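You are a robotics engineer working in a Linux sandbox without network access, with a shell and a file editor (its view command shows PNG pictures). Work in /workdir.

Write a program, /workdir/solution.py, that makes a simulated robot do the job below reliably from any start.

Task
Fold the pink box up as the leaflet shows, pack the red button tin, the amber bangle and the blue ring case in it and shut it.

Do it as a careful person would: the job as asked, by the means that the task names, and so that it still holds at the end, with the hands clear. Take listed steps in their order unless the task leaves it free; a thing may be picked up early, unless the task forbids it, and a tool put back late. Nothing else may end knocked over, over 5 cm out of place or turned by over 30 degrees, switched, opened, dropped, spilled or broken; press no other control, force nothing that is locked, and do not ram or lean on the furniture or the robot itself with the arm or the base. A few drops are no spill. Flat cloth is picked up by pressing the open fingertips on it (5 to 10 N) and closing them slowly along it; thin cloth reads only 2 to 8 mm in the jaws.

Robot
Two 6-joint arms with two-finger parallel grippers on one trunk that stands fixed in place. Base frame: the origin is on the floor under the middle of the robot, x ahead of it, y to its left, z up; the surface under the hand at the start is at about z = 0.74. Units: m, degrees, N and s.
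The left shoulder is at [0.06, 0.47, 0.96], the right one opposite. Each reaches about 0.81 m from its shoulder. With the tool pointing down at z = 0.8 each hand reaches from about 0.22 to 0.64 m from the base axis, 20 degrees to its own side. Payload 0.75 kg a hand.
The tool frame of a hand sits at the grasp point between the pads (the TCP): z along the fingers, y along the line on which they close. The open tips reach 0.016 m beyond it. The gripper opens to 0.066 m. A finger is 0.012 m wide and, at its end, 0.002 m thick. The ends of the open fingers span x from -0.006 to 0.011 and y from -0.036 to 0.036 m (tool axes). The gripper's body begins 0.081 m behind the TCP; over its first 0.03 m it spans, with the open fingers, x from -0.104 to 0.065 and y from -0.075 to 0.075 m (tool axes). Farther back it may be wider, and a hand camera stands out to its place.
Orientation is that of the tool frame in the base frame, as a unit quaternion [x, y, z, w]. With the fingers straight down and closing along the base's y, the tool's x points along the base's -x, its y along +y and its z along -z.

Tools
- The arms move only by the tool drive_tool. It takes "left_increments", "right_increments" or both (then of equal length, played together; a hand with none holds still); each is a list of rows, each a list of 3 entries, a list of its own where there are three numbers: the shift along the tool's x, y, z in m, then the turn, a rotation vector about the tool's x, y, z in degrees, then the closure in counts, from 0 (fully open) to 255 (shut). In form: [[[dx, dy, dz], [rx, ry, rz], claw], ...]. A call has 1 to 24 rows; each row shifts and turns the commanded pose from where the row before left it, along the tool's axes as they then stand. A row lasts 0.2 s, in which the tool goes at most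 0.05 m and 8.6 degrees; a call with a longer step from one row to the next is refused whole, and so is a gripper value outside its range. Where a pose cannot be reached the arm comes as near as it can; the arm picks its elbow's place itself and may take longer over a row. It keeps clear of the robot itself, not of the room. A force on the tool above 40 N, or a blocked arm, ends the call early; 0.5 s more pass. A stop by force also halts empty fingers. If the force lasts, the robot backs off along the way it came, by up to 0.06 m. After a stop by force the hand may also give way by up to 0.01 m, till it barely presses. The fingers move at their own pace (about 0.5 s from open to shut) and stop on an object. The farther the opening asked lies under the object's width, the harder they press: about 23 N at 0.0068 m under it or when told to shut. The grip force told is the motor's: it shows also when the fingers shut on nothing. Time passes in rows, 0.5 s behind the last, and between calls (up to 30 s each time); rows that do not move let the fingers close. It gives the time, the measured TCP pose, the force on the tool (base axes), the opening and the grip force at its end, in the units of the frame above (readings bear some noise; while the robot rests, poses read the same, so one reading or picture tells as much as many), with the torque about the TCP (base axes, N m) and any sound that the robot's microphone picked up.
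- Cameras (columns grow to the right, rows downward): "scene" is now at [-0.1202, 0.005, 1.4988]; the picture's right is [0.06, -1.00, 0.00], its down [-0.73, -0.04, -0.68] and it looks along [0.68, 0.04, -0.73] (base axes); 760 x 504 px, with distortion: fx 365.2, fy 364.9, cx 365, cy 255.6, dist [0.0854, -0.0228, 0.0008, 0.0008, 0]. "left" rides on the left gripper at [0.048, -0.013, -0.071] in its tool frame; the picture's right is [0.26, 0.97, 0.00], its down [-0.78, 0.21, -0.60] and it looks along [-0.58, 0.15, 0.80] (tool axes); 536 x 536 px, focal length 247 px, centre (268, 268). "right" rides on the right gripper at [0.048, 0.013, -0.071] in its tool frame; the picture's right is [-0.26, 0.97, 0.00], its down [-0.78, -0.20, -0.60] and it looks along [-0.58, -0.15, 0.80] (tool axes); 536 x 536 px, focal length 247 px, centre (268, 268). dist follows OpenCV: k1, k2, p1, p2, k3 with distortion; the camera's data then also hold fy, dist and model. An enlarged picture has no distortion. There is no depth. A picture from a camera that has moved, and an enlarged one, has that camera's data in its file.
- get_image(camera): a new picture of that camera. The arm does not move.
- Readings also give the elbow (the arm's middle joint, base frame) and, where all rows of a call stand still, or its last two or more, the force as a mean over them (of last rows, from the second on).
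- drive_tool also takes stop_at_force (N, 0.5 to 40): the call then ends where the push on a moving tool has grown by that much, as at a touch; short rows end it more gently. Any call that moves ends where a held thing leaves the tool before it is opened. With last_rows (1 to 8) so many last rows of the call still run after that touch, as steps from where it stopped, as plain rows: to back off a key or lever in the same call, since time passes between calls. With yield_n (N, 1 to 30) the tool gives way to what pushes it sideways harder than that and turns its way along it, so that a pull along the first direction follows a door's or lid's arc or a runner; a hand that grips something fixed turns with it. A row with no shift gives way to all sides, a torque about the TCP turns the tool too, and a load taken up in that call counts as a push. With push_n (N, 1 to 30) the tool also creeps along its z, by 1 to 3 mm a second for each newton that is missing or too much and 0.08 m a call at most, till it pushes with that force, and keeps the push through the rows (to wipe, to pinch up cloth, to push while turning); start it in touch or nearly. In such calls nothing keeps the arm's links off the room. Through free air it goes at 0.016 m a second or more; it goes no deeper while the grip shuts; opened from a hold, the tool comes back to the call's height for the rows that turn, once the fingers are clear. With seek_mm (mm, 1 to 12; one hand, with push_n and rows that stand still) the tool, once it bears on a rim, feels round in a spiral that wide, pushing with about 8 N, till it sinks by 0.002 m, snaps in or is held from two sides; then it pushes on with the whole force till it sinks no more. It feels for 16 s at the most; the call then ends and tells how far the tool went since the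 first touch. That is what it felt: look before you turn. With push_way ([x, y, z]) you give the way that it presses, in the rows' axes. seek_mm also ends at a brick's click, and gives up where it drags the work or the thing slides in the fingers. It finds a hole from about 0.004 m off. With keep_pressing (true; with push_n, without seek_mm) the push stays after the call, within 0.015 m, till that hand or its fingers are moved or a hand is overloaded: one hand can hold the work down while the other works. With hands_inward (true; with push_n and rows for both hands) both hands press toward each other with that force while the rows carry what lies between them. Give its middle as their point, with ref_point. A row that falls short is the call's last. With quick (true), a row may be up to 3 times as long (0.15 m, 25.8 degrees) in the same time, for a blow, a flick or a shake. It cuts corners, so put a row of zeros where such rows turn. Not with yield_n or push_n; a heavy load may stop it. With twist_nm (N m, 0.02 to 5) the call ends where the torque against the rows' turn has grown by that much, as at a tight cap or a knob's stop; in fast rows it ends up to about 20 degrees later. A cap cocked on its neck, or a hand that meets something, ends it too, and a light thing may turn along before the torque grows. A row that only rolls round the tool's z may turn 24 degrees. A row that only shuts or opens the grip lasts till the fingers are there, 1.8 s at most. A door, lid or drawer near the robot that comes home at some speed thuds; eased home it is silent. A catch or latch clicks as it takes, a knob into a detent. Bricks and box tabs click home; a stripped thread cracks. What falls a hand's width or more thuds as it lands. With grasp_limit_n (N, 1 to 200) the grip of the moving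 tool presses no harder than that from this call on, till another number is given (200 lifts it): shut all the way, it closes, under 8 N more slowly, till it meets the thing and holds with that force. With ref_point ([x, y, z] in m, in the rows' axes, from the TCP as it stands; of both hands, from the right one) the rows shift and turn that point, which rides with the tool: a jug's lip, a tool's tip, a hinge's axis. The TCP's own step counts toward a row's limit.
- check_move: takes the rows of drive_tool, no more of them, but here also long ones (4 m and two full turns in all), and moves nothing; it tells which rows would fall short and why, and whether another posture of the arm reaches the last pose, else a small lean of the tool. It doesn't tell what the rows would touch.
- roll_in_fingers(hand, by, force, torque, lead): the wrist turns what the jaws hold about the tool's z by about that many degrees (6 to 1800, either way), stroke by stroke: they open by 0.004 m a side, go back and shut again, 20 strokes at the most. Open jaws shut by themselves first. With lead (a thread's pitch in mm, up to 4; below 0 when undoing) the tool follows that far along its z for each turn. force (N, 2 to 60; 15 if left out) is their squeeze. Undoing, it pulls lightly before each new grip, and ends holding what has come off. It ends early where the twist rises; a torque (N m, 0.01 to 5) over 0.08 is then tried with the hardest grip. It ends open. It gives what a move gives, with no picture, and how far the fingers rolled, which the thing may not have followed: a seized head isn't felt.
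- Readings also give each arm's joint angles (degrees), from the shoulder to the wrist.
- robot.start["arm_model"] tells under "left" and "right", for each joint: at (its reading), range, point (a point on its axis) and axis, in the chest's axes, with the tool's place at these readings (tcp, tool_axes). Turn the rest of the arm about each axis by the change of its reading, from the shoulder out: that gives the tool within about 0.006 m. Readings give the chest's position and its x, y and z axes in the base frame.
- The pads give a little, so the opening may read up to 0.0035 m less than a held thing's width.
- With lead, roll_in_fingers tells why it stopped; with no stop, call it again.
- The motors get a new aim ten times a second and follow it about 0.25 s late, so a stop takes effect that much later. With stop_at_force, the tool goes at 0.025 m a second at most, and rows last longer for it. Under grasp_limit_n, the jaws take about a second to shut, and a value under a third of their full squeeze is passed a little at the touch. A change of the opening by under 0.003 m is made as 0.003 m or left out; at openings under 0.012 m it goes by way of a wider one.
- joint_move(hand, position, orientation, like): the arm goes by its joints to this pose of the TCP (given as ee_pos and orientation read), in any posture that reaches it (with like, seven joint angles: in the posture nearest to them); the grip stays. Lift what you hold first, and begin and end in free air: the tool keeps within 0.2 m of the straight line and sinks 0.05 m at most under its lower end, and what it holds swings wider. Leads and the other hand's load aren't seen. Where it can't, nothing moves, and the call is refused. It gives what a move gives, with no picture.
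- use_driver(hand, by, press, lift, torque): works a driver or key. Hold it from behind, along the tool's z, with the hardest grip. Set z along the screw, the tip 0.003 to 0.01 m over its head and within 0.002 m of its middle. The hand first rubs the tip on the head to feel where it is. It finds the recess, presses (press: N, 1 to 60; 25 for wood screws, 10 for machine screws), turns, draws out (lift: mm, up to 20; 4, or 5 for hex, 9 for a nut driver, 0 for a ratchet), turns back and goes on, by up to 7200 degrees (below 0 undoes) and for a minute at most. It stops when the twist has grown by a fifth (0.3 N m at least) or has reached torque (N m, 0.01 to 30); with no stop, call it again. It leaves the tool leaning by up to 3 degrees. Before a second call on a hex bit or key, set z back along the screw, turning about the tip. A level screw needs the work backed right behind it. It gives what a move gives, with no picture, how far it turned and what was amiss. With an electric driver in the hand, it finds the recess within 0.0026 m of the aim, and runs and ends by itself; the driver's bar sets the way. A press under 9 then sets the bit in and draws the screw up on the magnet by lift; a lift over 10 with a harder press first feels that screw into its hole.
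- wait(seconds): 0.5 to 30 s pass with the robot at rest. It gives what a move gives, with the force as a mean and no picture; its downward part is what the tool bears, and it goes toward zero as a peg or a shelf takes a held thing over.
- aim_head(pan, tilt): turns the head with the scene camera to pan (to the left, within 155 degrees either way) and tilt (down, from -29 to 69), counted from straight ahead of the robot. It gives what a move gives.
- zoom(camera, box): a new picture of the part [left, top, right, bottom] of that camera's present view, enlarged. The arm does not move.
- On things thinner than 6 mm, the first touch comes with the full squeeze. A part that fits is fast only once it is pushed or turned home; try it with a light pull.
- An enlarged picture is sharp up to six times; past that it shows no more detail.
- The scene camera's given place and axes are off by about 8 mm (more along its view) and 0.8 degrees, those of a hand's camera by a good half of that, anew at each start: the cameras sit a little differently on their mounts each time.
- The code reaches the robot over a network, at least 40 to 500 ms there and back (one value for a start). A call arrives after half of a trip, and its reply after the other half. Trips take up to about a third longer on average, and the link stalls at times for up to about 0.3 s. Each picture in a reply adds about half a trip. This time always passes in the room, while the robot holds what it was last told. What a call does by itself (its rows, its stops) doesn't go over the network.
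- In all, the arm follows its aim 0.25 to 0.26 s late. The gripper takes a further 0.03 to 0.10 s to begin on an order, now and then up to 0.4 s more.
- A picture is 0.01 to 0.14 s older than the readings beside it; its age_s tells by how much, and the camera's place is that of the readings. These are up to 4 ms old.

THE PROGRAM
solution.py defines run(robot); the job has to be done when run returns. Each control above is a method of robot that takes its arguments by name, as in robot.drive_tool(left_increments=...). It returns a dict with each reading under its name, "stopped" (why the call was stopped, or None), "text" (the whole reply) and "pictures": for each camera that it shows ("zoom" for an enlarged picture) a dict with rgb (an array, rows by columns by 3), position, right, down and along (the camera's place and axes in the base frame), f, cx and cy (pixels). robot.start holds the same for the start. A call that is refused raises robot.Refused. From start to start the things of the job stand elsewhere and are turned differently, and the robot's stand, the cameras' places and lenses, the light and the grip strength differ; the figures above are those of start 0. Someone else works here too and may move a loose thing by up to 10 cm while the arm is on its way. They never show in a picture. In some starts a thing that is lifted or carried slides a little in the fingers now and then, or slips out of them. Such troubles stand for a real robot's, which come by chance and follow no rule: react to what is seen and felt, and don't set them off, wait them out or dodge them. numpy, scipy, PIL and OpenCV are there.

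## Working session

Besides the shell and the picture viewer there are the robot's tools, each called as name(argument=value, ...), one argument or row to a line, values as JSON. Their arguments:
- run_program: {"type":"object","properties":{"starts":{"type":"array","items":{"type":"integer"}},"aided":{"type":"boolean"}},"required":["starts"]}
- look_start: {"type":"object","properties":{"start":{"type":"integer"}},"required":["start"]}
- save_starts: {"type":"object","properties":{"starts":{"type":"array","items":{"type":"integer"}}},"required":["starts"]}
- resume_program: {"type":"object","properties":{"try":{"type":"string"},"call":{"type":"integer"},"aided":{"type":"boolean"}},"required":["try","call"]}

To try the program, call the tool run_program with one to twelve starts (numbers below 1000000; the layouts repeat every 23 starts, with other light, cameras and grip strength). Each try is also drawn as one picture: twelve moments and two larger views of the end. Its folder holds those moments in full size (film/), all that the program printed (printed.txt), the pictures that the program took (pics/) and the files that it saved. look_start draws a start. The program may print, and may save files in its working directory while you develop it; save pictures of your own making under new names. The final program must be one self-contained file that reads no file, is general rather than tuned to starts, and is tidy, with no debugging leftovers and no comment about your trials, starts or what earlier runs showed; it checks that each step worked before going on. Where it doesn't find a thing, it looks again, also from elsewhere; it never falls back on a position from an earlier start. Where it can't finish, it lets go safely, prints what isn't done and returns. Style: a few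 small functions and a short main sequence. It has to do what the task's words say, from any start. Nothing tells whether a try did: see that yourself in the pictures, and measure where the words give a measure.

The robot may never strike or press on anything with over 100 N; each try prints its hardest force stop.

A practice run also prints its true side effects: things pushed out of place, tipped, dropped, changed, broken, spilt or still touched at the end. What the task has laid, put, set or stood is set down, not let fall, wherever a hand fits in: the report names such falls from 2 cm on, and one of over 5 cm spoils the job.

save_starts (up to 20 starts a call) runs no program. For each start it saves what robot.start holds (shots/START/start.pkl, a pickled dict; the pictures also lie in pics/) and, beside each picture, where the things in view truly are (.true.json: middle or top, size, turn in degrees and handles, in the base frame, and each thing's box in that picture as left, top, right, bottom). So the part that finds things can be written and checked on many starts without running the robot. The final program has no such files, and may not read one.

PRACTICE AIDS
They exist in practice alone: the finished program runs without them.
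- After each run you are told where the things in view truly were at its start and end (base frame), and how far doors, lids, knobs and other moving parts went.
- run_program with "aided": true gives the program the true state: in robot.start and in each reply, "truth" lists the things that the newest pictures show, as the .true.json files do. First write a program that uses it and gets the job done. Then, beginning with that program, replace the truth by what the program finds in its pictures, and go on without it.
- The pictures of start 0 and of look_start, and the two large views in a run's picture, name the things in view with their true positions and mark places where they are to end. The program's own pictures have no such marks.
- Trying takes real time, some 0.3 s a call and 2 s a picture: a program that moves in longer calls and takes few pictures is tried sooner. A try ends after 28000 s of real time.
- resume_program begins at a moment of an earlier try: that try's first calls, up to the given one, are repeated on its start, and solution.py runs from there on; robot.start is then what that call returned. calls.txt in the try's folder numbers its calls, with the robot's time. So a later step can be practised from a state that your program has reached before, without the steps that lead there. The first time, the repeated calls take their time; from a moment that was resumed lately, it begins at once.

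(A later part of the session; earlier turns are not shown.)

```bash
cd /workdir && cat src/e_fold.py
```

```text
# ---------------------------------------------------------------- sliding the box about


def leaning(hand, point, closing, least=0):
    """Tool axes in the base frame that lean away from the shoulder just enough to reach a point."""
    d = point - shoulder(hand)
    for lean in range(least, 42, 3):
        axes = aim(lean, np.degrees(np.arctan2(d[1], d[0])), closing)
        if joints_for(hand, (point - axes @ TIP, axes))[1] > 0.025:
            break
    return axes


def slide(g, goal, force=12):
    """Press a fingertip of each hand on the flat card and slide the box to (x, y, yaw)."""
    start = g.belief.place
    count = int(np.abs((goal - start) * [1, 1, 0.3]).max() / 0.008) + 2
    boxes = [standing(start + t * (goal - start)) for t in np.linspace(0, 1, count)]
    ways, tips = {}, {}
    for hand, along in zip(HANDS, (155, -155)):
        spot = min((mm(across, along, 2) for across in (0, -55, 55)),
                   key=lambda spot: max(abs(put(box, spot)[0] - 0.37) for box in boxes))
        points = [put(box, spot) for box in boxes]
        axes = leaning(hand, max(points, key=lambda p: np.linalg.norm(p - shoulder(hand))), 90)
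        tips[hand] = lowest(axes, 0)
        ways[hand] = [(p - axes @ tips[hand], axes) for p in points]
        g.travel(hand, (ways[hand][0][0] + 0.008 * Z, axes), 0)
    g.drive({hand: g.plan(hand, way[:1], -force * Z, tips[hand]) for hand, way in ways.items()})
    plans = {}
    for hand, way in ways.items():
        g.say("pressed", hand, tips[hand])
        d, level = way[-1][0] - way[0][0], (put(g.tool(hand), tips[hand])[2] - TABLE - 0.002) * Z
        push = force * (0.3 * d / max(np.linalg.norm(d), 0.005) - Z)
        plans[hand] = g.plan(hand, [(p + level, R) for p, R in way], push, tips[hand])
    g.drive(plans, rest=2)
    for hand in HANDS:
        g.say("slid", hand, tips[hand])
    g.drive({hand: g.plan(hand, [g.tool(hand), (g.tool(hand)[0] + 0.03 * Z, g.tool(hand)[1])]) for hand in HANDS})
    g.belief.x[Belief.BOX] = goal


def take_edge(g, hand, pose, wide=0.034):
    """Come down astride the top edge of a standing panel and grip it."""
    g.travel(hand, (pose[0] - 0.035 * pose[1][:, 2], pose[1]), wide, height=0.09)
    g.settle(hand, [pose], within=0.002)
    g.grip(hand, 0, grasp_limit_n=15, rest=6)


def leave_edge(g, hand, wide=0.02):
    g.grip(hand, wide, grasp_limit_n=200, rest=2)
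    g.shift(hand, -0.04 * g.arms[hand].pose[1][:, 2])


def carry(g, wall, goal):
    """Grip a standing side wall with the right hand and slide the box to (x, y, yaw) by it."""
    top = put(panel_poses(g.belief.angles)[wall], mm(118 if wall == "far" else -118, 0, 0))
    start = g.belief.place
    boxes = [standing(start + t * (goal - start)) for t in np.linspace(0, 1, 5)]
    grips = [aim(lean, 90, closing) for lean in (0, 15, 30) for closing in (180, 0)]
    way = max(([comp(box, (top - axes @ TIP, axes)) for box in boxes] for axes in grips),
              key=lambda way: min(comfort("right", way), 10))
    take_edge(g, "right", way[0])
    g.settle("right", way[1:], within=0.002, step=0.012, turn=3)
    g.belief.x[Belief.BOX] = goal


def bring(g, x, y):
    """Bring the box to a place, square to the robot."""
    def there():
        off = g.belief.place - goal
        return np.hypot(off[0], off[1]) < 0.012 and abs(off[2]) < np.radians(4)

    def shove():
        walls = [wall for wall in ("near", "far") if g.belief.angles[wall] > 62]
        if walls:
            carry(g, walls[-1] if min(x, g.belief.place[0]) < 0.335 else walls[0], goal)
            leave_edge(g, "right", 0.034)
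        else:
            slide(g, goal)

    goal = np.array([x, y, 0.0])
    if not there():
        g.until(lambda: g.survey() and there(), shove, "the box does not slide", tries=6)


def hold(g, hand, spot, axes, force=12):
    """Press the card down with the shut fingers, and stay."""
    tip = lowest(axes, 0)
    g.travel(hand, g.at(spot + 0.008 * Z, axes, tip), 0)
    g.move(hand, [g.at(spot, axes, tip)], push=-force * Z, point=tip, step=0.003)
    g.say("hold", hand, tip)


def let_go(g, hand, rise=0.07):
    g.move(hand, [g.tool(hand)], rest=0)
    g.shift(hand, rise * Z)


# ---------------------------------------------------------------- folding a flat panel up


class Pinch:
    """One hand astride a crease: one finger presses beside it, the other takes the panel up by its edge."""

    def __init__(self, g, hand, name, along, width, side):
        self.g, self.hand, self.width, self.side = g, hand, width, side
        _, at, self.out, _ = PANELS[name]
        self.crease = at + along * abs(np.cross(Z, self.out))
        self.foot, self.opening, self.tilt, self.flat, self.height = self.crease, OPEN, 0, -2.2, 0.002
        self.extra = 0

    def pose(self, tilt, opening=OPEN, lift=0.0):
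        axes = rot(np.cross(self.out, Z), tilt) @ frame(-Z, self.side * self.out)
        lift += self.height + 0.0021 * max(np.sin(np.radians(tilt)), 0)
        return self.g.at(self.foot + lift * Z, axes, pad(-self.side, opening))

    def press(self, tilts, widths, force=None, turn=2, **options):
        """Go through these tilts and openings about the pressing finger; a slanting tip presses less, or it digs in."""
        g, hand = self.g, self.hand
        force = force or np.interp(tilts[-1], (15, 40), (21, 16))
        if g.move(hand, list(map(self.pose, tilts, widths)), push=-(force + self.extra) * Z,
                  point=pad(-self.side, widths[-1]), turn=turn, **options):
            self.extra = np.clip(self.extra + 0.8 * (force - g.force(hand)[2]), -8, 8)
        self.tilt, self.opening = tilts[-1], g.opening(hand)
        self.foot = g.where(hand, pad(-self.side, self.opening)) * [1, 1, 0]

    def meet_edge(self):
        """Learn the tilt at which one finger is on the card and the other on the table, and slide that up to the edge."""
        def feel(inward):
            pose = self.pose(self.flat - 4, wide, 0.004)
            g.move(hand, [(pose[0] + 0.001 * inward * ahead, pose[1])], push=-3 * Z + min(inward, 3) * ahead,
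                   point=outer, step=0.002, rest=2)
            g.say("felt", hand, outer)
            return g.where(hand, outer)

        g, hand, wide = self.g, self.hand, self.opening
        outer, ahead = pad(self.side, wide), g.belief.box()[1] @ -self.out
        table = feel(0)[2]
        self.press([2], [wide], 18)
        self.height = g.where(hand, pad(-self.side, wide))[2]
        self.flat = 2 + np.degrees((table - g.where(hand, outer)[2]) / wide)
        for inward in (0, 10, 14, 18, 22):
            if (feel(inward) - self.crease) @ self.out < self.width - 0.003:
                break
        self.foot = g.where(hand, pad(-self.side, wide)) * [1, 1, 0]

    def shut(self, tilt, least, ahead=0.0, squeeze=8, turn=2):
        """Close the jaws a step about the pressing finger; tells how far they went."""
        before, self.g.arms[self.hand].opening = self.opening, max(self.opening - 0.013, least)
        self.press([tilt], [max(before - ahead, least)], turn=turn, grasp_limit_n=squeeze, rest=2)
        self.g.say(f" b{tilt:.1f} x{self.extra:.0f}", self.hand, pad(self.side, self.opening))
        return before - self.opening

    def lift(self, gap, squeeze):
        """Hold the edge by friction and tilt the hand; tells whether the edge stayed where it was on the finger."""
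        for tilt in (10, 21, 30, 38, 46):
            if self.shut(tilt, gap, 0, squeeze if tilt < 25 else 8, 3) > 0.007:
                return False
        self.g.call("wait", seconds=6)
        return True

    def wipe(self, gap, most, goal):
        """Let the edge slide up the closing finger, and bend the panel over with it."""
        tilts = np.linspace(self.tilt, most, 9)
        across = np.linspace(np.arccos(np.clip((self.opening - gap) / self.width, 0, 1)), np.pi / 2, 9)
        last = gap * np.sin(np.radians(goal)) / np.sin(np.radians(goal - most))
        tilts, widths = [*tilts, most], [*(gap * np.cos(np.radians(tilts)) + self.width * np.cos(across) + 0.001), last]
        self.g.arms[self.hand].opening = self.opening
        for part in (slice(1, 3), slice(3, 6), slice(6, 9), slice(9, 10)):
            self.press(tilts[part], widths[part], turn=3, openings=widths[part], grasp_limit_n=12, rest=2)
            self.g.say(f"wiped x{self.extra:.0f}", self.hand, pad(self.side, self.opening))
            if self.opening > widths[part][-1] + 0.009:
                break
        self.g.call("wait", seconds=8)

    def release(self):
        """Open, and stand the hand up before it rises, so that the card does not cling to the pressing tip."""
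        g, hand = self.g, self.hand
        g.say("held")
        g.arms[hand].opening, self.extra = min(g.opening(hand) + 0.004, OPEN), 0
        self.press([self.tilt], [OPEN], 10, openings=[OPEN], grasp_limit_n=200, rest=2)
        self.press([min(self.tilt, 20)], [OPEN], 8, turn=4)
        g.shift(hand, 0.065 * Z)

    def stroke(self, angle, goal):
        """Bend the panel on from the angle at which it rests, and let it go."""
        g, hand, flat = self.g, self.hand, angle < 5
        span = self.width * np.cos(np.radians(angle)) + (0 if flat else 0.004 + angle / 15000)
        gap, squeeze = min(OPEN - span, 0.018 if flat else 0.024), 12 if flat else 8
        self.foot, self.opening = self.crease - (gap - 0.005 * flat) * self.out, min(gap + span, OPEN)
        g.travel(hand, self.pose(-2, self.opening, 0.065), self.opening)
        g.settle(hand, [self.pose(-6 if flat else -1.5, self.opening, 0.01)])
        if flat:
            self.meet_edge()
        self.press([self.flat + min(angle / 5, 4)], [self.opening], step=0.002)
        self.shut(self.tilt, gap, 0 if flat else 0.004, squeeze)
        if (angle > 33 or not self.lift(gap, squeeze)) and angle > 18:
            self.wipe(gap, min(goal - 90, 46), goal)
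        self.release()


def fold_up(g, name, place, along, width, side, goal, least):
    """Bend a panel up to `goal`, stroke by stroke, until it rests at `least` degrees or more."""
    def stroke():
        bring(g, *place)
        Pinch(g, "right", name, along, width, side).stroke(max(g.belief.angles[name], 0), goal)

    g.until(lambda: g.survey({name: (0, 110)})[name] >= least, stroke, f"the {name} panel does not stay up", tries=9)


def fold_side_walls(g):
    fold_up(g, "far", (0.34, -0.15), -0.02, 0.052, -1, 154, 84)
    fold_up(g, "near", (0.39, -0.15), -0.02, 0.052, 1, 154, 84)


def fold_wings_and_flap(g):
    """The wings have to stand square to go in; the flap has to spring out, so that it holds the lid shut."""
    fold_up(g, "near wing", (0.395, -0.01), -0.214, 0.0443, 1, 160, 83)
    fold_up(g, "far wing", (0.35, -0.01), -0.214, 0.0443, -1, 160, 83)
    fold_up(g, "flap", (0.35, -0.01), 0, 0.0443, -1, 108, 45)


# ---------------------------------------------------------------- ears


def fold_ear(g, wall, end, goal=150, radius=0.036):
    """Grip the ear by its top edge, turn it well past square about its crease and let it come back."""
    s, e = (1 if wall == "far" else -1), (1 if end == "front" else -1)
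    name = f"{wall} {end} ear"

    def pose(angle, flip):
        way = rot(Z, s * e * angle) @ (e * Y)
        return g.at(mm(s * 86.3, e * 72.7, 36) + radius * way, frame(-Z, flip * np.cross(Z, way)))

    turns = np.linspace(g.belief.angles[name], goal, 12)
    flip = max((1, -1), key=lambda flip: comfort("right", [pose(angle, flip) for angle in turns]))
    first = pose(turns[0], flip)
    spot = put(panel_poses(g.belief.angles)[name], mm(s * 124, e * 72.7, 0) + e * radius * Y)
    take_edge(g, "right", g.at(spot * [1, 1, 0] + 0.036 * Z, g.belief.box()[1].T @ first[1]))
    g.say("gripped", "right")
    g.move("right", [pose(angle, flip) for angle in turns], rest=2)
    g.say("turned", "right")
    g.call("wait", seconds=5)
    g.move("right", [pose(angle, flip) for angle in np.linspace(goal, 85, 5)], rest=0)
    leave_edge(g, "right")
    g.belief.expect(name, 85, 5)


def fold_ears(g, wall, x):
    """Fold both ears of a side wall while the left hand holds the blank down."""
    def open_ends(angles):
        return [end for end in ("back", "front") if angles[f"{wall} {end} ear"] < 72]

    def fold():
        bring(g, x, -0.15)
        hold(g, "left", mm(-58 * s, 167, 2), aim(30, -82 + 13 * s, 150))
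        for end in open_ends(g.belief.angles):
            fold_ear(g, wall, end)
        let_go(g, "left")

    s = 1 if wall == "far" else -1
    folds = {f"{wall} back ear": (-24, 110), f"{wall} front ear": (-24, 110), wall: (70, 100)}
    g.until(lambda: not open_ends(g.survey(folds)), fold, f"the {wall} ears do not stay in")


def fold_all_ears(g):
    fold_ears(g, "near", 0.385)
    fold_ears(g, "far", 0.33)
```

```bash
cd /workdir && cat src/f_front.py src/g_lid.py src/h_things.py src/i_main.py
```

```text
# ---------------------------------------------------------------- the front wall


class Fork:
    """The left hand astride the front wall, closing along the box's length.

    A step is the place of one fingertip (y, z), the hand's lean out over the front and its opening, in mm and degrees.
    """

    def __init__(self, g, across=0):
        self.g, self.across = g, across

    def pose(self, side, y, z, lean, opening):
        return self.g.at(mm(self.across, y, z), rot(X, -lean) @ frame(-Z, Y), pad(side, opening / 1000))

    def come(self, side, *steps):
        self.g.travel("left", self.pose(side, *steps[0]), steps[0][3] / 1000, height=0.13)
        self.g.settle("left", [self.pose(side, *step) for step in steps[1:]], within=0.0015)

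    def go(self, side, *steps, press=0, rest=2, **options):
        self.g.move("left", [self.pose(side, *step) for step in steps], openings=[step[3] / 1000 for step in steps],
                    push=-press * Z, point=pad(side, steps[-1][3] / 1000), step=0.008, turn=3, rest=rest, **options)
        self.g.say("fork", "left", pad(side, self.g.opening("left")))

    def lift(self, *angles):
        """Carry the front's free edge on the outer finger, from one angle of the wall to another."""
        steps = []
        for angle in np.linspace(*angles, 9):
            lean = np.clip(88 - angle, 4, 40)
            a, b = np.radians([angle, lean + 5])
            steps.append((76 + 108 * np.cos(a) - 18 * np.sin(b), max(108 * np.sin(a) - 18 * np.cos(b), 2), lean, 40))
        self.go(1, *steps)


def start_front(g):
    """Tip the box by its far wall to get a finger under the front, and bend that up far enough to stay off the table."""
    carry(g, "far", np.array([0.32, -0.115, 0]))
    held, fork = g.arms["right"].pose, Fork(g, 55)
    g.move("right", [(held[0] + 0.024 * Z, held[1])], step=0.006, rest=2)
    g.say("tipped", "right")
    fork.come(1, (215, 25, 40, 40), (200, 4, 40, 40))
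    fork.go(1, (174, 3, 40, 40))
    g.move("right", [held], push=-7 * Z, step=0.006)
    fork.lift(6, 42)
    g.call("wait", seconds=5)
    fork.lift(42, 14)
    fork.go(1, (205, 14, 40, 40), (215, 60, 40, 40))
    g.move("right", [held], rest=0)
    leave_edge(g, "right", 0.034)


def crease_top(g):
    """Stand the front up, then press it flat with the inner finger while the outer one folds its top up."""
    fork = Fork(g)
    fork.come(1, (215, 40, 40, 40), (200, 6, 40, 40))
    fork.lift(10, 86)
    g.call("wait", seconds=5)
    fork.go(-1, (68, 80, 2, 44), (96, 55, 0, 44))
    fork.go(-1, (101, 32, 0, 42), (110, 20, 0, 40))
    fork.go(-1, (115, 10, 0, 36), (116, 2, 0, 34), press=8)
    fork.go(-1, (116, 2, 0, 20), press=12)
    fork.go(-1, (116, 2, -16, 13), press=12, grasp_limit_n=14)
    g.call("wait", seconds=8)
    fork.go(-1, (116, 2, -4, 50), press=6, grasp_limit_n=200)
    fork.go(-1, (108, 25, 0, 56), (100, 60, 0, 66), (100, 100, 0, 66))


def roll_front(g):
    """The inner finger brings the front up by its bent top, then rolls the inner wall down while the outer one backs it."""
    fork = Fork(g)
    fork.come(-1, (180, 75, 46, 42), (152, 40, 46, 42))
    fork.go(-1, (140, 38, 46, 42), (126, 48, 46, 42), (112, 57, 46, 42), (95, 64, 46, 42))
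    fork.go(-1, (76, 67, 46, 42))
    fork.go(-1, (60, 66, 46, 42))
    fork.go(1, (78, 34, 46, 42))
    fork.go(1, (77, 30, 40, 42), press=2)
    fork.go(1, (77, 28, 34, 42), press=4)
    fork.go(1, (77, 26, 28, 40), press=5, grasp_limit_n=20)
    fork.go(1, (77, 24, 22, 36), press=5)
    fork.go(1, (77, 22, 12, 26), press=4)
    fork.go(1, (77, 22, 2, 16), press=4)
    fork.go(1, (77, 19, 4, 10))
    for lean, press in ((3, 6), (0, 12), (-2, 18), (-4, 24), (-4, 28), (-5, 32), (-6, 36)):
        if g.clicks >= 2 or g.opening("left") > 0.018 or g.force("left")[2] > 33:
            break
        fork.go(1, (77, 19, lean, 0), press=press, rest=3, grasp_limit_n=200)
    g.move("left", [g.tool("left")])
    leave_edge(g, "left", 0.03)


def fold_front(g):
    """Fold the front wall up and roll its inner half over the ears until both tabs click."""
    def backed(action):
        hold(g, "right", mm(0, -46, 2), aim(35, 90, 90), 15)
        action(g)
        let_go(g, "right")

    def locked():
        if g.clicks >= 2:
            for name, angle in (("front", 89.5), ("top", 82), ("inner", 97.5), ("far", 90), ("near", 90)):
                g.belief.expect(name, angle, 0.5)
            return g.survey({ear: (80, 100) for ear in CREASES if ear.endswith("back ear")})
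        g.survey(folds)

    folds = {"front": (0, 90), "top": (0, 90), "inner": (0, 90)}
    g.until(lambda: g.survey({"front": (0, 60)})["front"] > 7, lambda: start_front(g), "the front does not come up")
    g.mark("started")
    g.until(lambda: g.survey({"front": (0, 90), "top": (0, 90)})["top"] > 30, lambda: backed(crease_top),
            "the front's top does not bend")
    g.mark("creased")
    g.clicks = 0
    g.until(locked, lambda: backed(roll_front), "the front's tabs do not click home")
# ---------------------------------------------------------------- the lid


def on_lid(back, lid, out):
    """The point on the outside of the lid that lies `out` mm from its crease, at these fold angles."""
    return put(panel_poses({"back": back, "lid": lid})["lid"], mm(0, -128.3 - out, -1))


def on_flap(back, lid, flap, depth=-1):
    """The point of the flap that lies 30 mm from its crease."""
    return put(panel_poses({"back": back, "lid": lid, "flap": flap})["flap"], mm(0, -300.5, depth))


def raise_lid(g, top=58):
    """Lift the lid by its flap, so that it stays off the table."""
    def pose(back):
        taut = rot(X, -back) @ mm(0, -min(back / 3, 3), 0)
        return g.at(on_flap(back, 0, flap, 0) + taut, rot(X, 90 - flap - 0.9 * back) @ aim(0, 0, 90))

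    flap, start = g.belief.angles["flap"], g.belief.angles["back"]
    take_edge(g, "right", pose(start))
    g.move("right", [pose(back) for back in np.linspace(start, top, 9)], step=0.015, rest=2)
    g.say("raised", "right")
    g.call("wait", seconds=5)
    g.move("right", [pose(back) for back in np.linspace(top, 25, 4)], step=0.015, rest=0)
    leave_edge(g, "right")


def pusher(g, point, lean):
    return g.at(point, aim(lean, 90, 90), pad(0) + 0.002 * Y)


def push_lid(g, *steps):
    """Take the right hand's shut fingers through points of the box frame, each with its lean."""
    g.move("right", [pusher(g, *step) for step in steps], step=0.012, turn=3, rest=2)
    g.say("lid", "right")
    if np.linalg.norm(g.force("right")) > 13:
        raise Trouble("the lid jams")


def swing_lid(g):
    """Get under the lid and push it up and over until its wings are in the box."""
    g.travel("right", pusher(g, mm(0, -310, 14), 42), 0, height=0.2)
    push_lid(g, (mm(0, -260, 14), 42), (mm(0, -225, 34), 47), (mm(0, -185, 75), 54), (on_lid(62, 0, 106), 55),
             (on_lid(76, 0, 96), 52), (on_lid(84, 4, 70), 48), (on_lid(90, 10, 50), 46))
    for lid, out in ((25, 54), (38, 62), (48, 72), (57, 84)):
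        push_lid(g, (on_lid(90, lid, out), 55 - lid / 4))
    g.belief.expect("back", 90, 1)
    g.belief.expect("lid", 56, 3)


def tuck_flap(g):
    """The left fingertip bends the flap in and takes it behind the front wall while the lid comes down."""
    def tucker(lid, flap):
        return g.at(on_flap(90, lid, flap), aim(46, -90, 0))

    g.move("left", [g.tool("left")], rest=0)
    g.move("left", [g.at(mm(0, 110, 80), aim(46, -90, 0)), g.at(mm(0, 115, 135), aim(46, -90, 0))])
    g.measure({"lid": (40, 76)})
    push_lid(g, (on_lid(90, 60, 84), 40))
    g.move("left", [tucker(58, flap) for flap in (35, 50, 70, 90, 106)], step=0.008, rest=2)
    g.belief.expect("flap", 104, 8)
    g.say("tucked", "left")
    g.measure({"lid": (40, 76)})
    g.move("left", [tucker(60, 112)], step=0.008, rest=2)
    g.say("tucked", "left")
    lids = (64, 68, 71, 74, 77)
    g.drive({"left": g.plan("left", [tucker(lid, 112) for lid in lids]),
             "right": g.plan("right", [pusher(g, on_lid(90, lid, 84), 40) for lid in lids])}, rest=2)
    g.say("both", "left")
    g.shift("left", mm(0, 50, 25))
    push_lid(g, (on_lid(90, 83, 84), 36))
    push_lid(g, (on_lid(90, 91.5, 84), 32))
    g.call("wait", seconds=8)
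    let_go(g, "right", 0.16)
    for name, angle in (("back", 88), ("lid", 92), ("flap", 87)):
        g.belief.expect(name, angle, 1)


def shut_box(g):
    def close():
        bring(g, 0.36, -0.04)
        hold(g, "left", mm(0, 70.5, 54.5), aim(46, -90, 0), 16)
        if g.belief.angles["back"] < 20:
            raise_lid(g)
        swing_lid(g)
        tuck_flap(g)

    def shut():
        angles = g.survey({"lid": (0, 100), "back": (0, 92)})
        return angles["back"] + angles["lid"] > 174

    g.until(shut, close, "the lid does not stay shut")
# ---------------------------------------------------------------- moving the things

LEANS = (0, 13, -13, 26, -26, 39, -39)
ASIDE = [np.array([x, y]) for x in np.arange(0.3, 0.57, 0.02) for y in np.arange(0.19, 0.36, 0.02)]


def spot_thing(g, thing):
    """Where a thing stands, and points of the table that other things take up."""
    for hand in HANDS:
        g.park(hand)
    picture = g.close_up([[x, y, TABLE] for x in (0.22, 0.7) for y in (-0.13, 0.44)])
    camera = g.belief.camera("scene", picture)
    place = find_thing(picture, camera, thing)
    for x, y in ((0.3, 0.3), (0.3, 0.05), (0.45, 0.15), (0.45, 0.35)):
        if place is None:
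            g.travel("left", (np.array([x, y, TABLE + 0.2]), aim(0, 0, 90)), OPEN)
            place = see_thing(g, thing)
    if place is None:
        raise Trouble(f"the {thing.name} is not to be seen")
    hue, colour, light = picture.colours()
    taken = PLAN[sample(((colour > 0.3) & (light > 0.3) & (hue < 300)) * 1.0, picture.project(camera, PLAN + 0.01 * Z)) > 0.9]
    taken = taken[np.linalg.norm(taken[:, :2] - place[:2], axis=1) > 0.042]
    g.say(f"spotted {thing.name}", thing=thing, place=place)
    return place, cKDTree(np.vstack([taken, put(g.belief.box(), card_points(g.belief.angles))])[:, :2])


def see_thing(g, thing):
    picture = g.picture("left")
    return find_thing(picture, g.belief.camera("left", picture, g.joints("left")), thing)


def holding(thing, place, lean):
    """The pose of the tool that holds a thing which stands at (x, y, yaw)."""
    axes = rot(Y, lean) @ aim(0, 0, 90)
    return comp(standing(place), (thing.grip - axes @ TIP, axes))


def ease(thing, place, lean):
    """How easily the left arm holds a thing there and lifts it."""
    p, R = holding(thing, place, lean)
    return min(comfort("left", [(p, R), (p + 0.08 * Z, R)]), 8)


def choose_grip(thing, place, taken):
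    """The way round and the lean at which the arm is at ease and the fingers have room."""
    def merit(choice):
        fingers = put(holding(thing, *choice), np.vstack([finger(side, thing.wide, length) for side in (1, -1)
                                                          for length in (0.015, 0.03, 0.045)]))
        room = min(1000 * taken.query(fingers[:, :2])[0].min(), 12)
        return 5 * ease(thing, *choice) + 2 * room - abs(choice[1]) + np.cos(choice[0][2])

    turns = np.radians(np.arange(0, 360, 90 if thing.square else 30)) + place[2] * thing.square
    return max(((np.r_[place[:2], turn], lean) for turn in turns for lean in LEANS), key=merit)


def holds(g, thing):
    return abs(g.opening("left") - thing.width) < min(0.7 * thing.width, 0.008)


def pick(g, thing, place, lean):
    """Come over a thing, line up on it with the hand's camera and grip it."""
    for _ in range(4):
        p, R = holding(thing, place, lean)
        g.travel("left", (p - 0.055 * R[:, 2], R), thing.wide, height=0.1 if g.arms["left"].pose[0][2] > 0.86 else 0)
        seen = see_thing(g, thing)
        g.say(f"over {thing.name}", thing=thing, place=seen)
        if seen is None or np.linalg.norm(seen[:2] - place[:2]) > 0.03:
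            raise Trouble(f"the {thing.name} has moved")
        turn = (seen[2] - place[2] + np.pi / 4) % (np.pi / 2) - np.pi / 4
        off, place = np.linalg.norm(seen[:2] - place[:2]), np.r_[seen[:2], place[2] + turn * thing.square]
        if off < 0.006:
            break
    p, R = holding(thing, place, lean)
    g.settle("left", [(p - 0.03 * R[:, 2], R)], within=0.0015)
    g.move("left", [(p, R)], step=0.01, rest=2)
    g.grip("left", 0, grasp_limit_n=18, rest=7)
    g.say("picked", "left")
    if not holds(g, thing):
        raise Trouble(f"the {thing.name} is not in the fingers")


def set_down(g, thing, place, lean, height):
    """Carry the held thing low, at this height, and stand it at (x, y, yaw)."""
    p, R = holding(thing, place, lean)
    if not (g.travel("left", (p + height * Z, R), height=height) and holds(g, thing)
            and g.move("left", [(p + 0.002 * Z, R)], step=0.012, rest=2)):
        raise Trouble(f"the {thing.name} slipped out")
    g.say("set", "left")
    g.grip("left", min(thing.width + 0.014, OPEN), grasp_limit_n=200, rest=3)
    g.shift("left", -0.07 * R[:, 2])


def put_aside(g, thing, place, taken):
    """Move a thing to a free spot left of the box, within easy reach."""
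    def merit(goal):
        room = min(taken.query(goal[:2])[0], 0.075)
        reach = max(np.linalg.norm(goal[:2] - shoulder("left")[:2]) - 0.53, 0)
        return ease(thing, goal, lean) / 100 + room - reach - 0.05 * np.linalg.norm(goal[:2] - place[:2])

    place, lean = choose_grip(thing, place, taken)
    goal = max((np.r_[spot, place[2]] for spot in ASIDE), key=merit)
    pick(g, thing, place, lean)
    set_down(g, thing, goal, lean, 0.038)


def clear_table(g):
    """Take the things out of the way of the folding."""
    def aside():
        seen[:] = spot_thing(g, thing)
        return seen[0][1] > 0.165 or seen[0][0] > 0.57

    seen = []
    for thing in THINGS:
        g.until(aside, lambda: put_aside(g, thing, *seen), f"the {thing.name} stays in the way", tries=5)


def pack(g, thing):
    def inside():
        g.survey()
        seen[:] = spot_thing(g, thing)
        corners = put(comp(inv(g.belief.box()), standing(seen[0])), thing.corners)
        return (corners[:, :2] > mm(-78, -73)).all() and (corners[:, :2] < mm(78, 60)).all()

    def put_in():
        place, lean = choose_grip(thing, *seen)
        if abs(lean) > 15:
            return put_aside(g, thing, *seen)
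        pick(g, thing, place, lean)
        set_down(g, thing, np.r_[put(g.belief.box(), thing.slot)[:2], g.belief.place[2]], lean, 0.07)

    seen = []
    g.until(inside, put_in, f"the {thing.name} does not go in", tries=6)


def pack_things(g):
    bring(g, 0.35, 0.03)
    for thing in THINGS:
        pack(g, thing)
# ---------------------------------------------------------------- the job


def learn_hands(g):
    """Look at the flat blank with each hand from several sides, to learn how far the arms are off their readings."""
    x, y, _ = g.belief.place
    for hand, s in (("right", -1), ("left", 1)):
        middle = np.array([np.clip(x, 0.35, 0.4), s * max(s * y, -0.05), TABLE])
        for point, axes in ((mm(-60, 60 * s, 110), aim(15, -90 * s, 90)), (mm(-50, 40 * s, 90), aim(35, -110 * s, 90 - 50 * s)),
                            (mm(20, 50 * s, 80), aim(25, -20 * s, 90 - 90 * s))):
            g.move(hand, [(middle + point - axes @ TIP, axes)], rest=3)
            g.say(f"looked {g.look(hand)}")
        g.park(hand)


def find_blank(g):
    for hand in HANDS:
        g.park(hand)
    g.call("aim_head", pan=0, tilt=54)
    g.scene = g.picture("scene")
    g.search()
    g.survey()
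    learn_hands(g)


def place_blank(g):
    g.survey()
    bring(g, 0.34, -0.15)
    learn_hands(g)
    g.belief.trust_scene()


STEPS = (("finding the blank", find_blank), ("making room", clear_table), ("placing the blank", place_blank),
         ("the side walls", fold_side_walls), ("the ears", fold_all_ears), ("the front wall", fold_front),
         ("the wings and the flap", fold_wings_and_flap), ("packing", pack_things), ("shutting the lid", shut_box))
```

```bash
cd /workdir && cat src/b_vision.py src/c_belief.py; cat dev/debug.py dev/mk.sh dev/last.sh dev/m.sh dev/trial.py dev/sub.py
```

```text
# ---------------------------------------------------------------- pictures


class Picture:
    """One camera picture, with how pink and how bright each pixel is."""

    def __init__(self, data):
        self.data = data
        self.pose = (np.array(data["position"], float),
                     frame(data["along"], np.array(data["down"], float)))
        self.rgb = cv2.GaussianBlur(data["rgb"].astype(np.float32), (0, 0), 0.9)
        r, g, b = cv2.split(self.rgb)
        self.light = (r + g + b) / 3
        self.pink = np.where((r > g) & (b > 0.8 * g), (r + b - 2 * g) / (self.light + 12), 0).astype(np.float32)

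    def colours(self):
        """Hue, saturation and brightness, with the table's grey taken as white."""
        top, low = self.rgb.max(2), self.rgb.min(2)
        grey = (top - low < 0.2 * top) & (self.pink < 0.12) & (top > 0.5 * np.percentile(top, 90))
        return cv2.split(cv2.cvtColor(self.rgb / np.median(self.rgb[grey], 0), cv2.COLOR_RGB2HSV))

    def table_point(self, camera, pixel, height):
        c = self.data
        ray = camera[1] @ [(pixel[0] + 0.5 - c["cx"]) / c["f"], (pixel[1] + 0.5 - c["cy"]) / c["f"], 1]
        return camera[0] + ray * (TABLE + height - camera[0][2]) / min(ray[2], -0.01)

    def project(self, camera, points):
        c, d = self.data, (points - camera[0]) @ camera[1]
        x, y = (d[..., i] / np.maximum(d[..., 2], 0.01) for i in (0, 1))
        if c.get("dist") is not None:
            k1, k2, p1, p2, k3 = c["dist"]
            r2 = np.minimum(x * x + y * y, 2.5)
            g = 1 + k1 * r2 + k2 * r2**2 + k3 * r2**3
            x, y = x * g + 2 * p1 * x * y + p2 * (r2 + 2 * x * x), y * g + p1 * (r2 + 2 * y * y) + 2 * p2 * x * y
        return np.stack([c["f"] * x + c["cx"] - 0.5, c.get("fy", c["f"]) * y + c["cy"] - 0.5], -1)

    def silhouette(self, camera, angles):
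        mask = np.zeros(self.light.shape, np.uint8)
        for name, pose in panel_poses(angles).items():
            outline = put(pose, PANELS[name][3])
            if ((outline - camera[0]) @ camera[1][:, 2]).max() > 0.01:
                corners = np.clip(self.project(camera, outline), -8000, 8000)
                cv2.fillPoly(mask, [np.round(corners * 4).astype(np.int32)], 1, shift=2)
        return mask

    def levels(self, mask):
        """How pink the card and its surroundings are, and the light below which a pixel is the robot."""
        card = (mask > 0) & (self.pink > 0.2)
        if card.sum() < 200:
            return 0.35, 0.0, 50.0
        light = np.median(self.light[card])
        rest = (mask == 0) & (self.light > 0.45 * light) & (self.pink < 0.2)
        return np.median(self.pink[card]), np.median(self.pink[rest]) if rest.any() else 0.0, 0.36 * light


def sample(image, pixels):
    p = pixels.astype(np.float32).reshape(len(pixels), -1, 2)
    return cv2.remap(image, p[..., 0], p[..., 1], cv2.INTER_LINEAR).reshape(pixels.shape[:-1])


def card_edges(picture, camera, angles, reach):
    """For each panel: its rim points on the silhouette, the card's edge seen next to them and the normals."""
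    mask = picture.silhouette(camera, angles)
    card, rest, dark = picture.levels(mask)
    level, steps, found = (card + rest) / 2, np.arange(-reach - 5.0, reach + 6), {}
    for name, pose in panel_poses(angles).items():
        points, ways = RIMS[name]
        face = np.sign((camera[0] - put(pose, points[0])) @ pose[1][:, 2])
        points = points + 0.0009 * face * Z
        p = picture.project(camera, put(pose, points))
        d = picture.project(camera, put(pose, points + 1e-4 * ways)) - p
        n = face * np.stack([-d[:, 1], d[:, 0]], 1) / (np.linalg.norm(d, axis=1, keepdims=True) + 1e-12)
        ok = (p > 3).all(1) & (p < np.array(mask.shape[::-1]) - 4).all(1)
        ok &= (put(pose, points) - camera[0]) @ camera[1][:, 2] > 0.02
        ok &= ~sample(mask, p[:, None] + np.array([3, 6, 10])[:, None] * n[:, None]).any(1)
        if not ok.any():
            continue
        points, p, n = points[ok], p[ok], n[ok]
        lines = p[:, None] + steps[:, None] * n[:, None]
        pink, light, i = sample(picture.pink, lines), sample(picture.light, lines), np.arange(5, len(steps) - 6)
        on = pink > level
        edge = on[:, i - 4] & on[:, i - 2] & on[:, i] & ~on[:, i + 1] & ~on[:, i + 3] & ~on[:, i + 5]
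        edge &= (light[:, i - 3] > dark) & (light[:, i + 5] > dark) & (pink[:, i - 3] < card + 0.35)
        rows = np.flatnonzero(edge.any(1))
        if len(rows):
            j = i[np.where(edge[rows], abs(steps[i] + 0.5), 1e9).argmin(1)]
            shift = steps[j] + (pink[rows, j] - level) / (pink[rows, j] - pink[rows, j + 1])
            found[name] = points[rows], p[rows] + shift[:, None] * n[rows], n[rows]
    return found


def fit_card(picture, camera, angles, covariance, reaches):
    """Fit the camera's pose in the box frame and the fold angles: their change, its covariance, the points that agree."""
    prior, y = np.linalg.inv(covariance), np.zeros(len(covariance))

    def state(y):
        return nudge(camera, y), {name: angles[name] + np.degrees(a) for name, a in zip(CREASES, y[6:])}

    def misfit(y):
        at, folds = state(y)
        poses = panel_poses(folds)
        return np.concatenate([[]] + [((picture.project(at, put(poses[name], points)) - seen) * n).sum(1)
                                      for name, (points, seen, n) in found.items()])

    for reach in reaches:
        found, spread = card_edges(picture, *state(y), reach), max(0.5, reach / 4)
        e = misfit(y)
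        J = np.stack([(misfit(y + d) - e) / 1e-5 for d in 1e-5 * np.eye(len(y))], 1)
        for _ in range(3):
            weight = 1 / (1 + (e / spread) ** 2) / (3 * spread) ** 2
            information = J.T @ (J * weight[:, None]) + prior
            y = y - np.linalg.solve(information, J.T @ (weight * e) + prior @ y)
            e = misfit(y)
    return y, np.linalg.inv(information), int((abs(e) < 1.5).sum())


CELL = 0.004
PLAN = np.stack(np.meshgrid(np.arange(0.1, 0.9, CELL), np.arange(-0.7, 0.7, CELL), [TABLE], indexing="ij"), -1)[:, :, 0]


def find_card(picture, camera, angles, near):
    """Search the table for the outline of the box: its (x, y, yaw)."""
    evidence = np.where(picture.pink > 0.17, 1.0, np.where(picture.light > 0.55 * np.median(picture.light), -1, 0))
    seen, eye, found = sample(evidence, picture.project(camera, PLAN)), camera[0], []
    for yaw in np.radians(np.arange(-180, 180, 3)):
        shape = np.zeros((171, 171))
        for name, pose in panel_poses(angles).items():
            rays = put(comp(standing([*near, yaw]), pose), PANELS[name][3]) - eye
            cells = (eye[:2] + rays[:, :2] * (TABLE - eye[2]) / rays[:, 2:] - near) / CELL + 85
            cv2.fillPoly(shape, [np.round(cells[:, ::-1]).astype(np.int32)], 1)
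        score = cv2.filter2D(seen, -1, shape, borderType=cv2.BORDER_CONSTANT)
        found.append((score.max(), *PLAN[np.unravel_index(score.argmax(), score.shape)][:2], yaw))
    return np.array(max(found)[1:])


def find_folds(picture, camera, angles, choices):
    """Among some angles of some folds, those that best explain the card's outline and the cut edges seen on it."""
    card, rest, dark = picture.levels(picture.silhouette(camera, angles))
    scale = picture.data["f"] / np.linalg.norm(camera[0])
    pink = np.clip((picture.pink - rest) / (card - rest), 0, 1).astype(np.float32)
    size = 2 * int(0.002 * scale) + 3
    filled = cv2.morphologyEx(pink, cv2.MORPH_CLOSE, np.ones((size, size)))
    robot = cv2.morphologyEx((picture.light < dark) * (pink < 0.9) * 1.0, cv2.MORPH_OPEN, np.ones((size, size)))
    area, lines = (2 * filled - 1) * (1 - robot), cv2.GaussianBlur(filled - pink, (0, 0), 0.0007 * scale)

    def score(choice):
        folds = {**angles, **choice}
        poses = panel_poses(folds)
        cuts = np.vstack([put(poses[panel], CUTS[panel]) for panel in CUTS])
        cuts = picture.project(camera, cuts[~hidden(camera[0], cuts, poses)])
        return area[picture.silhouette(camera, folds) > 0].sum() + 2e-5 * scale**2 * sample(lines, cuts).sum()

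    return max((dict(zip(choices, values)) for values in product(*choices.values())), key=score)


def card_match(picture, camera, angles):
    """The share of the card that is seen where it should be, and the share of what is seen that strays beyond."""
    mask = picture.silhouette(camera, angles)
    card, rest, dark = picture.levels(mask)
    pink = (picture.pink > (card + rest) / 2) & (picture.light > dark)
    patches = cv2.connectedComponents(cv2.erode(pink.astype(np.uint8), np.ones((3, 3))))[1]
    joined = np.isin(patches, patches[mask > 0]) & (patches > 0)
    strays = joined & (cv2.dilate(mask, np.ones((9, 9))) == 0)
    return (pink & (mask > 0)).sum() / max(mask.sum(), 1), strays.sum() / max(joined.sum(), 1)


def find_thing(picture, camera, thing):
    """Where a thing stands, as (x, y, yaw, height), from the outline of its colour; None if no outline fits it."""
    def misfit(x):
        corners = picture.project(camera, put(standing(x), thing.corners) + x[3] * Z)
        return np.r_[((corners @ ways).max(0) + x[4] - seen) * pixel, x[3] / 3, x[4] * pixel / 2, x[2] / 1e5] * 1000

    hue, colour, light = picture.colours()
    mask = ((hue - thing.hues[0]) % 360 < thing.hues[1] - thing.hues[0]) & (colour > 0.27) & (light > 0.22)
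    mask = cv2.medianBlur(mask.astype(np.uint8), 3)
    ways, fits = np.array([rot(Z, a)[:2, 0] for a in range(0, 360, 10)]).T, []
    patches = cv2.connectedComponents(cv2.dilate(mask, np.ones((9, 9))))[1] * mask
    for patch in np.flatnonzero(np.bincount(patches.ravel())[1:] > 40) + 1:
        hull = cv2.convexHull(np.argwhere(patches.T == patch).astype(np.int32))[:, 0]
        middle = picture.table_point(camera, hull.mean(0), 0.01)
        pixel, seen = (middle - camera[0]) @ camera[1][:, 2] / picture.data["f"], (hull @ ways).max(0)
        if 0.0008 < cv2.contourArea(hull) * pixel**2 < 0.006:
            fits += [least_squares(misfit, [*middle[:2], yaw, 0, 0], loss="soft_l1", x_scale=mm(1, 1, 50, 1, 1000))
                     for yaw in (0, 0.5, 1)]
    best = min(fits, key=lambda fit: fit.cost, default=None)
    return best.x[:4] if best and best.cost < 60 else None


def finger_edges(picture, camera, reach):
    """The open fingers' outline in a hand camera: rows of two corners and a pixel seen between them."""
    rows, steps = [], np.arange(-reach - 3.0, reach + 4)
    for corners in (finger(1), finger(-1)):
        p = picture.project(camera, corners)
        hull = cv2.convexHull(p.astype(np.float32), returnPoints=False)[:, 0]
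        for a, b in zip(hull, np.roll(hull, -1)):
            length = np.linalg.norm(p[b] - p[a])
            if min(a, b) > 3 or length < 8:
                continue
            d = (p[b] - p[a]) / length
            n = np.array([d[1], -d[0]]) * np.sign((p[a] - p.mean(0)) @ [d[1], -d[0]])
            starts = p[a] + np.arange(3, length - 2, 3)[:, None] * d
            for start, v in zip(starts, sample(picture.light, starts[:, None] + steps[:, None] * n)):
                j = ((v[2:] - v[:-2]) / (v[2:] + v[:-2] + 20))[2:-2].argmax() + 3
                if v[j + 3] > 1.6 * v[j - 3] + 10:
                    at = np.interp((v[j - 3] + v[j + 3]) / 2, np.maximum.accumulate(v[j - 3:j + 4]), steps[j - 3:j + 4])
                    rows.append((*corners[a], *corners[b], *(start + at * n)))
    return np.array(rows).reshape(-1, 8)


def find_mount(picture, told):
    """Where a hand camera really sits on its tool, from the open fingers that it sees."""
    def misfit(x):
        a = picture.project(nudge(told, x), edges[:, :3])
        d, seen = picture.project(nudge(told, x), edges[:, 3:6]) - a, edges[:, 6:] - a
        e = (d[:, 0] * seen[:, 1] - d[:, 1] * seen[:, 0]) / np.linalg.norm(d, axis=1) / max(reach / 4, 0.5)
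        return np.r_[np.sign(e) * np.sqrt(np.log1p(e**2)) / 2, x / mm(3, 3, 7, 4, 4, 4)]

    x = np.zeros(6)
    for reach in (30, 20, 12, 8, 5, 3):
        edges = finger_edges(picture, nudge(told, x), reach)
        x = least_squares(misfit, x, x_scale=0.001, max_nfev=8).x
    return nudge(told, x)


# ---------------------------------------------------------------- what the robot believes


class Belief:
    """A Kalman filter over the arms' and cameras' errors, the box's pose and its fold angles."""

    JOINTS = {"left": slice(0, 6), "right": slice(6, 12)}
    SHIFT = {"left": slice(12, 15), "right": slice(15, 18)}
    CAMERA = {"left": slice(18, 24), "right": slice(24, 30), "scene": slice(30, 36)}
    BOX, FOLDS = slice(36, 39), slice(39, 39 + len(CREASES))

    def __init__(self):
        arm, mount = np.radians([1, 1, 1.3, 3.5, 1.5, 3.5]), mm(0.7, 0.7, 0.7, 5, 5, 5)
        self.P = np.diag(np.r_[arm, arm, [0.001] * 6, mount, mount, mm(6, 6, 12, 14, 14, 14),
                               0.04, 0.04, 0.1, [0.002] * len(CREASES)] ** 2)
        self.x = np.zeros(len(self.P))
        self.mount = {}

    def box(self, x=None):
        return standing((self.x if x is None else x)[self.BOX])

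    @property
    def angles(self):
        return dict(zip(CREASES, np.degrees(self.x[self.FOLDS])))

    def expect(self, name, degrees, doubt):
        """Start afresh on a fold angle."""
        i = self.FOLDS.start + CREASES.index(name)
        self.P[i], self.P[:, i] = 0, 0
        self.x[i], self.P[i, i] = np.radians(degrees), np.radians(doubt) ** 2

    @property
    def place(self):
        return self.x[self.BOX].copy()

    def trust_scene(self):
        """From now on take the scene camera's pose as known."""
        self.P[self.CAMERA["scene"]], self.P[:, self.CAMERA["scene"]] = 0, 0

    def doubt_box(self, metres):
        self.P[self.BOX, self.BOX] += np.diag(np.array([metres, metres, 6 * metres]) ** 2)

    def tool(self, hand, q, x=None):
        """Where the tool is when its joints read so."""
        x = self.x if x is None else x
        p, R = chain(hand, q + np.degrees(x[self.JOINTS[hand]]))[2]
        return p + x[self.SHIFT[hand]], R

    def joints(self, hand, pose, like):
        """What the joints read when the tool is truly at a pose."""
        q = joints_for(hand, (pose[0] - self.x[self.SHIFT[hand]], pose[1]), like)[0]
        return q - np.degrees(self.x[self.JOINTS[hand]])

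    def camera(self, name, picture, q=None, x=None):
        """The true pose of the camera that took a picture."""
        x = self.x if x is None else x
        pose = picture.pose if name == "scene" else comp(self.tool(name, q, x), self.mount[name])
        return nudge(pose, x[self.CAMERA[name]])

    def view(self, name, picture, q=None, x=None):
        """The same in the box frame."""
        return comp(inv(self.box(x)), self.camera(name, picture, q, x))

    def update(self, name, picture, q=None, reaches=(30, 20, 12, 8, 5, 3, 3), least=40):
        """Take in a picture of the box; tells how many edge points agree with the result."""
        now, steps = self.view(name, picture, q), np.eye(len(self.x))
        G = np.stack([change(now, self.view(name, picture, q, self.x + 1e-4 * d)) / 1e-4 for d in steps], 1)
        G = np.vstack([G, steps[self.FOLDS]])
        slack = mm(0.5, 0.5, 0.5, 1, 1, 1) if name == "scene" else mm(0.8, 0.8, 0.8, 4, 4, 4)
        before = G @ self.P @ G.T + np.diag(np.r_[slack, [0.003] * len(CREASES)] ** 2)
        y, after, agree = fit_card(picture, now, self.angles, before, reaches)
        if agree >= least:
            gain = self.P @ G.T @ np.linalg.inv(before)
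            self.x = self.x + gain @ y
            self.P = self.P - gain @ (before - after) @ gain.T
        return agree


import pickle, traceback, time
np.set_printoptions(precision=4, suppress=True, linewidth=170)
LOG = open('log.txt', 'w')
def log(*a): print(*a, file=LOG); LOG.flush()
NAMES={'front wall':'front','wall top':'top','inner wall':'inner','back wall':'back','lid':'lid','lid flap':'flap','left side':'far','right side':'near','left front ear':'far front ear','left back ear':'far back ear','right front ear':'near front ear','right back ear':'near back ear','left lid wing':'far wing','right lid wing':'near wing'}
def short(k): return k if ' ' not in k else k[0]+''.join(w[0] for w in k.split()[1:]).upper()
def overlay(pic,camera,ang):
    im=pic.data['rgb'][...,::-1].copy()
    for k,T in panel_poses(ang).items(): cv2.polylines(im,[np.round(np.clip(pic.project(camera,put(T,PANELS[k][3])),-4000,4000)*8).astype(np.int32)],True,(0,255,0),1,cv2.LINE_AA,3)
    return im
class Dev(Rig):
    def __init__(s,robot):
        s.T={}; s.last={}; s.n=0; s.k=0
        if robot.start['time_s']>0:
            st=pickle.load(open('/workdir/dev/state.pkl','rb')); s.__dict__.update(st); s.belief=Belief(); s.belief.__dict__.update(st['belief']); s.scene=Picture(st['scene']); s.arms={h:Arm(None) for h in HANDS}; [s.arms[h].__dict__.update(st['arms'][h]) for h in HANDS]; s.robot=robot; s.readings.update(robot.start)
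        else: super().__init__(robot)
        s.note(robot.start)
    def note(s,r):
        for t in r.get('truth',[]): s.T[t['name'].replace('pink box ','')]=t
    def call(s,c,**a):
        r=super().call(c,**a); s.n+=1; s.note(r)
        if r.get('stopped'): log('   STOP',s.n,r['stopped'][:110])
        for l in r['text'].split('\n'):
            if any(w in l for w in('sound','heard','click','thud','short','out of reach')): log('   TEXT',s.n,l[:150])
        return r
    def mark(s,name):
        st={k:v for k,v in s.__dict__.items() if k not in('robot','say')}; st['belief']=dict(s.belief.__dict__); st['arms']={h:dict(a.__dict__) for h,a in s.arms.items()}; st['scene']=s.scene.data; st['readings']={k:v for k,v in s.readings.items() if k!='pictures'}
        pickle.dump(st,open(f'state_{s.n}.pkl','wb')); log('== mark',name,'call',s.n,'t',s.readings['time_s'])
    def true_angles(s): return {NAMES[k]:t['now'] for k,t in s.T.items() if k in NAMES}
    def measure(s,folds):
        s.folds=folds; s.before=dict(s.belief.__dict__,x=s.belief.x.copy(),P=s.belief.P.copy()); return super().measure(folds)
    def say(s,tag,h=None,F=TIP,picture=None,thing=None,place=None):
        b=s.T.get('pink box'); B=s.belief.box(); o=f'{s.n} {tag:7s}'
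        if h:
            T=comp(inv(B),s.tool(h)); o+=f" {h[0]} {(put(T,F)*1000).round(1)} F{(B[1].T@s.force(h)).round(0)} op{s.opening(h)*1000:.0f}/{s.readings[h+'_gripper_force']:.0f}"
        if picture:
            o+=' '+' '.join(f"<{short(k)} {s.belief.angles[k]:.0f}/{s.true_angles().get(k,-99):.0f}>" for k in s.folds)+f" at{(s.belief.place*[1000,1000,57.3]).round().astype(int)}"
            cv2.imwrite(f'fit_{s.n}.jpg',overlay(picture,s.belief.view('scene',picture),s.belief.angles))
            pickle.dump((dict(picture.data,rgb=cv2.imencode('.png',picture.data['rgb'])[1]),s.before,s.folds,s.true_angles()),open(f'fit_{s.n}.pkl','wb'))
        if thing:
            t=s.T.get(thing.name); o+=' none' if place is None else f" {(place*[1000,1000,57.3,1000]).round().astype(int)}"+(f" err{((place[:2]-t['centre'][:2])*1000).round()} {(np.degrees(place[2])-t['yaw']+45)%90-45:.0f} tilt{t['tilt']}" if t else '')
        o+=' '+' '.join(f'{short(k)}={v:.0f}' if abs(v)>9 else f'{short(k)}={v}' for k,v in s.true_angles().items() if abs(v)>2.5 and abs(v-s.last.get(k,0))>1.5); s.last=s.true_angles()
        if b: o+=f" box{((np.array(b['centre'])-B[0])*1000).round().astype(int)}{(b['yaw']-np.degrees(s.belief.x[38]))%360-180:.0f} {b['tilt'] or ''}"
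        log(o)
    def snap(s,P=None,r=0.1):
        P=put(s.belief.box(),np.zeros(3) if P is None else P); return s.close_up([P-r*Y,P+r*Y])
def steps(g,a=0,b=9):
    for i in range(a,b):
        STEPS[i][1](g); g.mark(f'after {i} {STEPS[i][0]}')
def run(robot):
    g=Dev(robot)
    try: main(g)
    except Exception: log(traceback.format_exc()[-700:])
    g.mark('end')
#!/bin/bash
cat /workdir/src/[a-y]_*.py /workdir/dev/debug.py - > /workdir/solution.py
#!/bin/bash
# last.sh [lines]: the head of the last run's log
cd /workdir; d=$(ls -d runs/* | tail -1); head -${1:-60} $d/log.txt | cut -c1-170; echo "($(wc -l < $d/log.txt) lines)"
#!/bin/bash
# m.sh cols width [ids]: montage of the last run's pictures
cd /workdir; d=$(ls -d runs/* | tail -1); c=$1; w=$2; shift 2
if [ $# = 0 ]; then f=$(ls $d/pics/*.png | grep -v /000_); else f=$(for i in "$@"; do ls $d/pics/${i}_*.png; done); fi
python3 dev/mont.py $c $w $f
def trial(g,name,along,width,side,bias,squeeze,roll=0,top=9,turn=3,gap=0.018):
    hand='right'; pass
    p=Pinch(g,hand,name,along,width,side)
    if roll:
        pose0=p.pose
        def pose(tilt,opening=OPEN,lift=0.0):
            P,R=pose0(tilt,opening,lift+0.005*abs(np.sin(np.radians(roll)))); c=pad(-side,opening); R2=R@rot(Y,roll)
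            return P+R@c-R2@c,R2
        p.pose=pose
    gap=min(gap,OPEN-width)
    p.foot,p.opening=p.crease-(gap-0.005)*p.out,gap+width
    g.travel(hand,p.pose(-2,p.opening,0.065),p.opening); g.settle(hand,[p.pose(-6,p.opening,0.01)])
    p.meet_edge()
    p.press([p.flat+bias],[p.opening],step=0.002); o0=p.opening; a0=g.true_angles()[name]
    p.shut(p.tilt,gap,0,squeeze); o1=p.opening; z=g.where(hand,pad(side,o1))[2]; a1=g.true_angles()[name]
    p.shut(top,gap,0,squeeze,turn); o2=p.opening; z2=g.where(hand,pad(side,o2))[2]; a2=g.true_angles()[name]
    log(g.n,f'bias{bias} sq{squeeze} roll{roll} turn{turn}: flat{p.flat:.1f} op {o0*1000:.1f} {o1*1000:.1f} {o2*1000:.1f} z {z*1000:.1f} {z2*1000:.1f} angle {a0} {a1} {a2} slip {(z2-z)*1000-width*1000*np.sin(np.radians(a2-a0)):.1f}')
    p.extra=0; p.press([p.flat+1],[p.opening],12); p.release()

def trials(g,name,place,along,width,side,combos):
    g.say=lambda *a,**k:None
    for c in combos:
        g.survey(); bring(g,*place)
        try: trial(g,name,along,width,side,*c)
        except Trouble as e: log(c,e,traceback.format_exc().split('in trial')[-1][:90]); g.withdraw()
    del g.say
def sub(f,*pairs):
    s=open('/workdir/src/'+f).read()
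    for a,b in pairs:
        assert s.count(a)==1,(f,s.count(a),a)
        s=s.replace(a,b)
    open('/workdir/src/'+f,'w').write(s)
```

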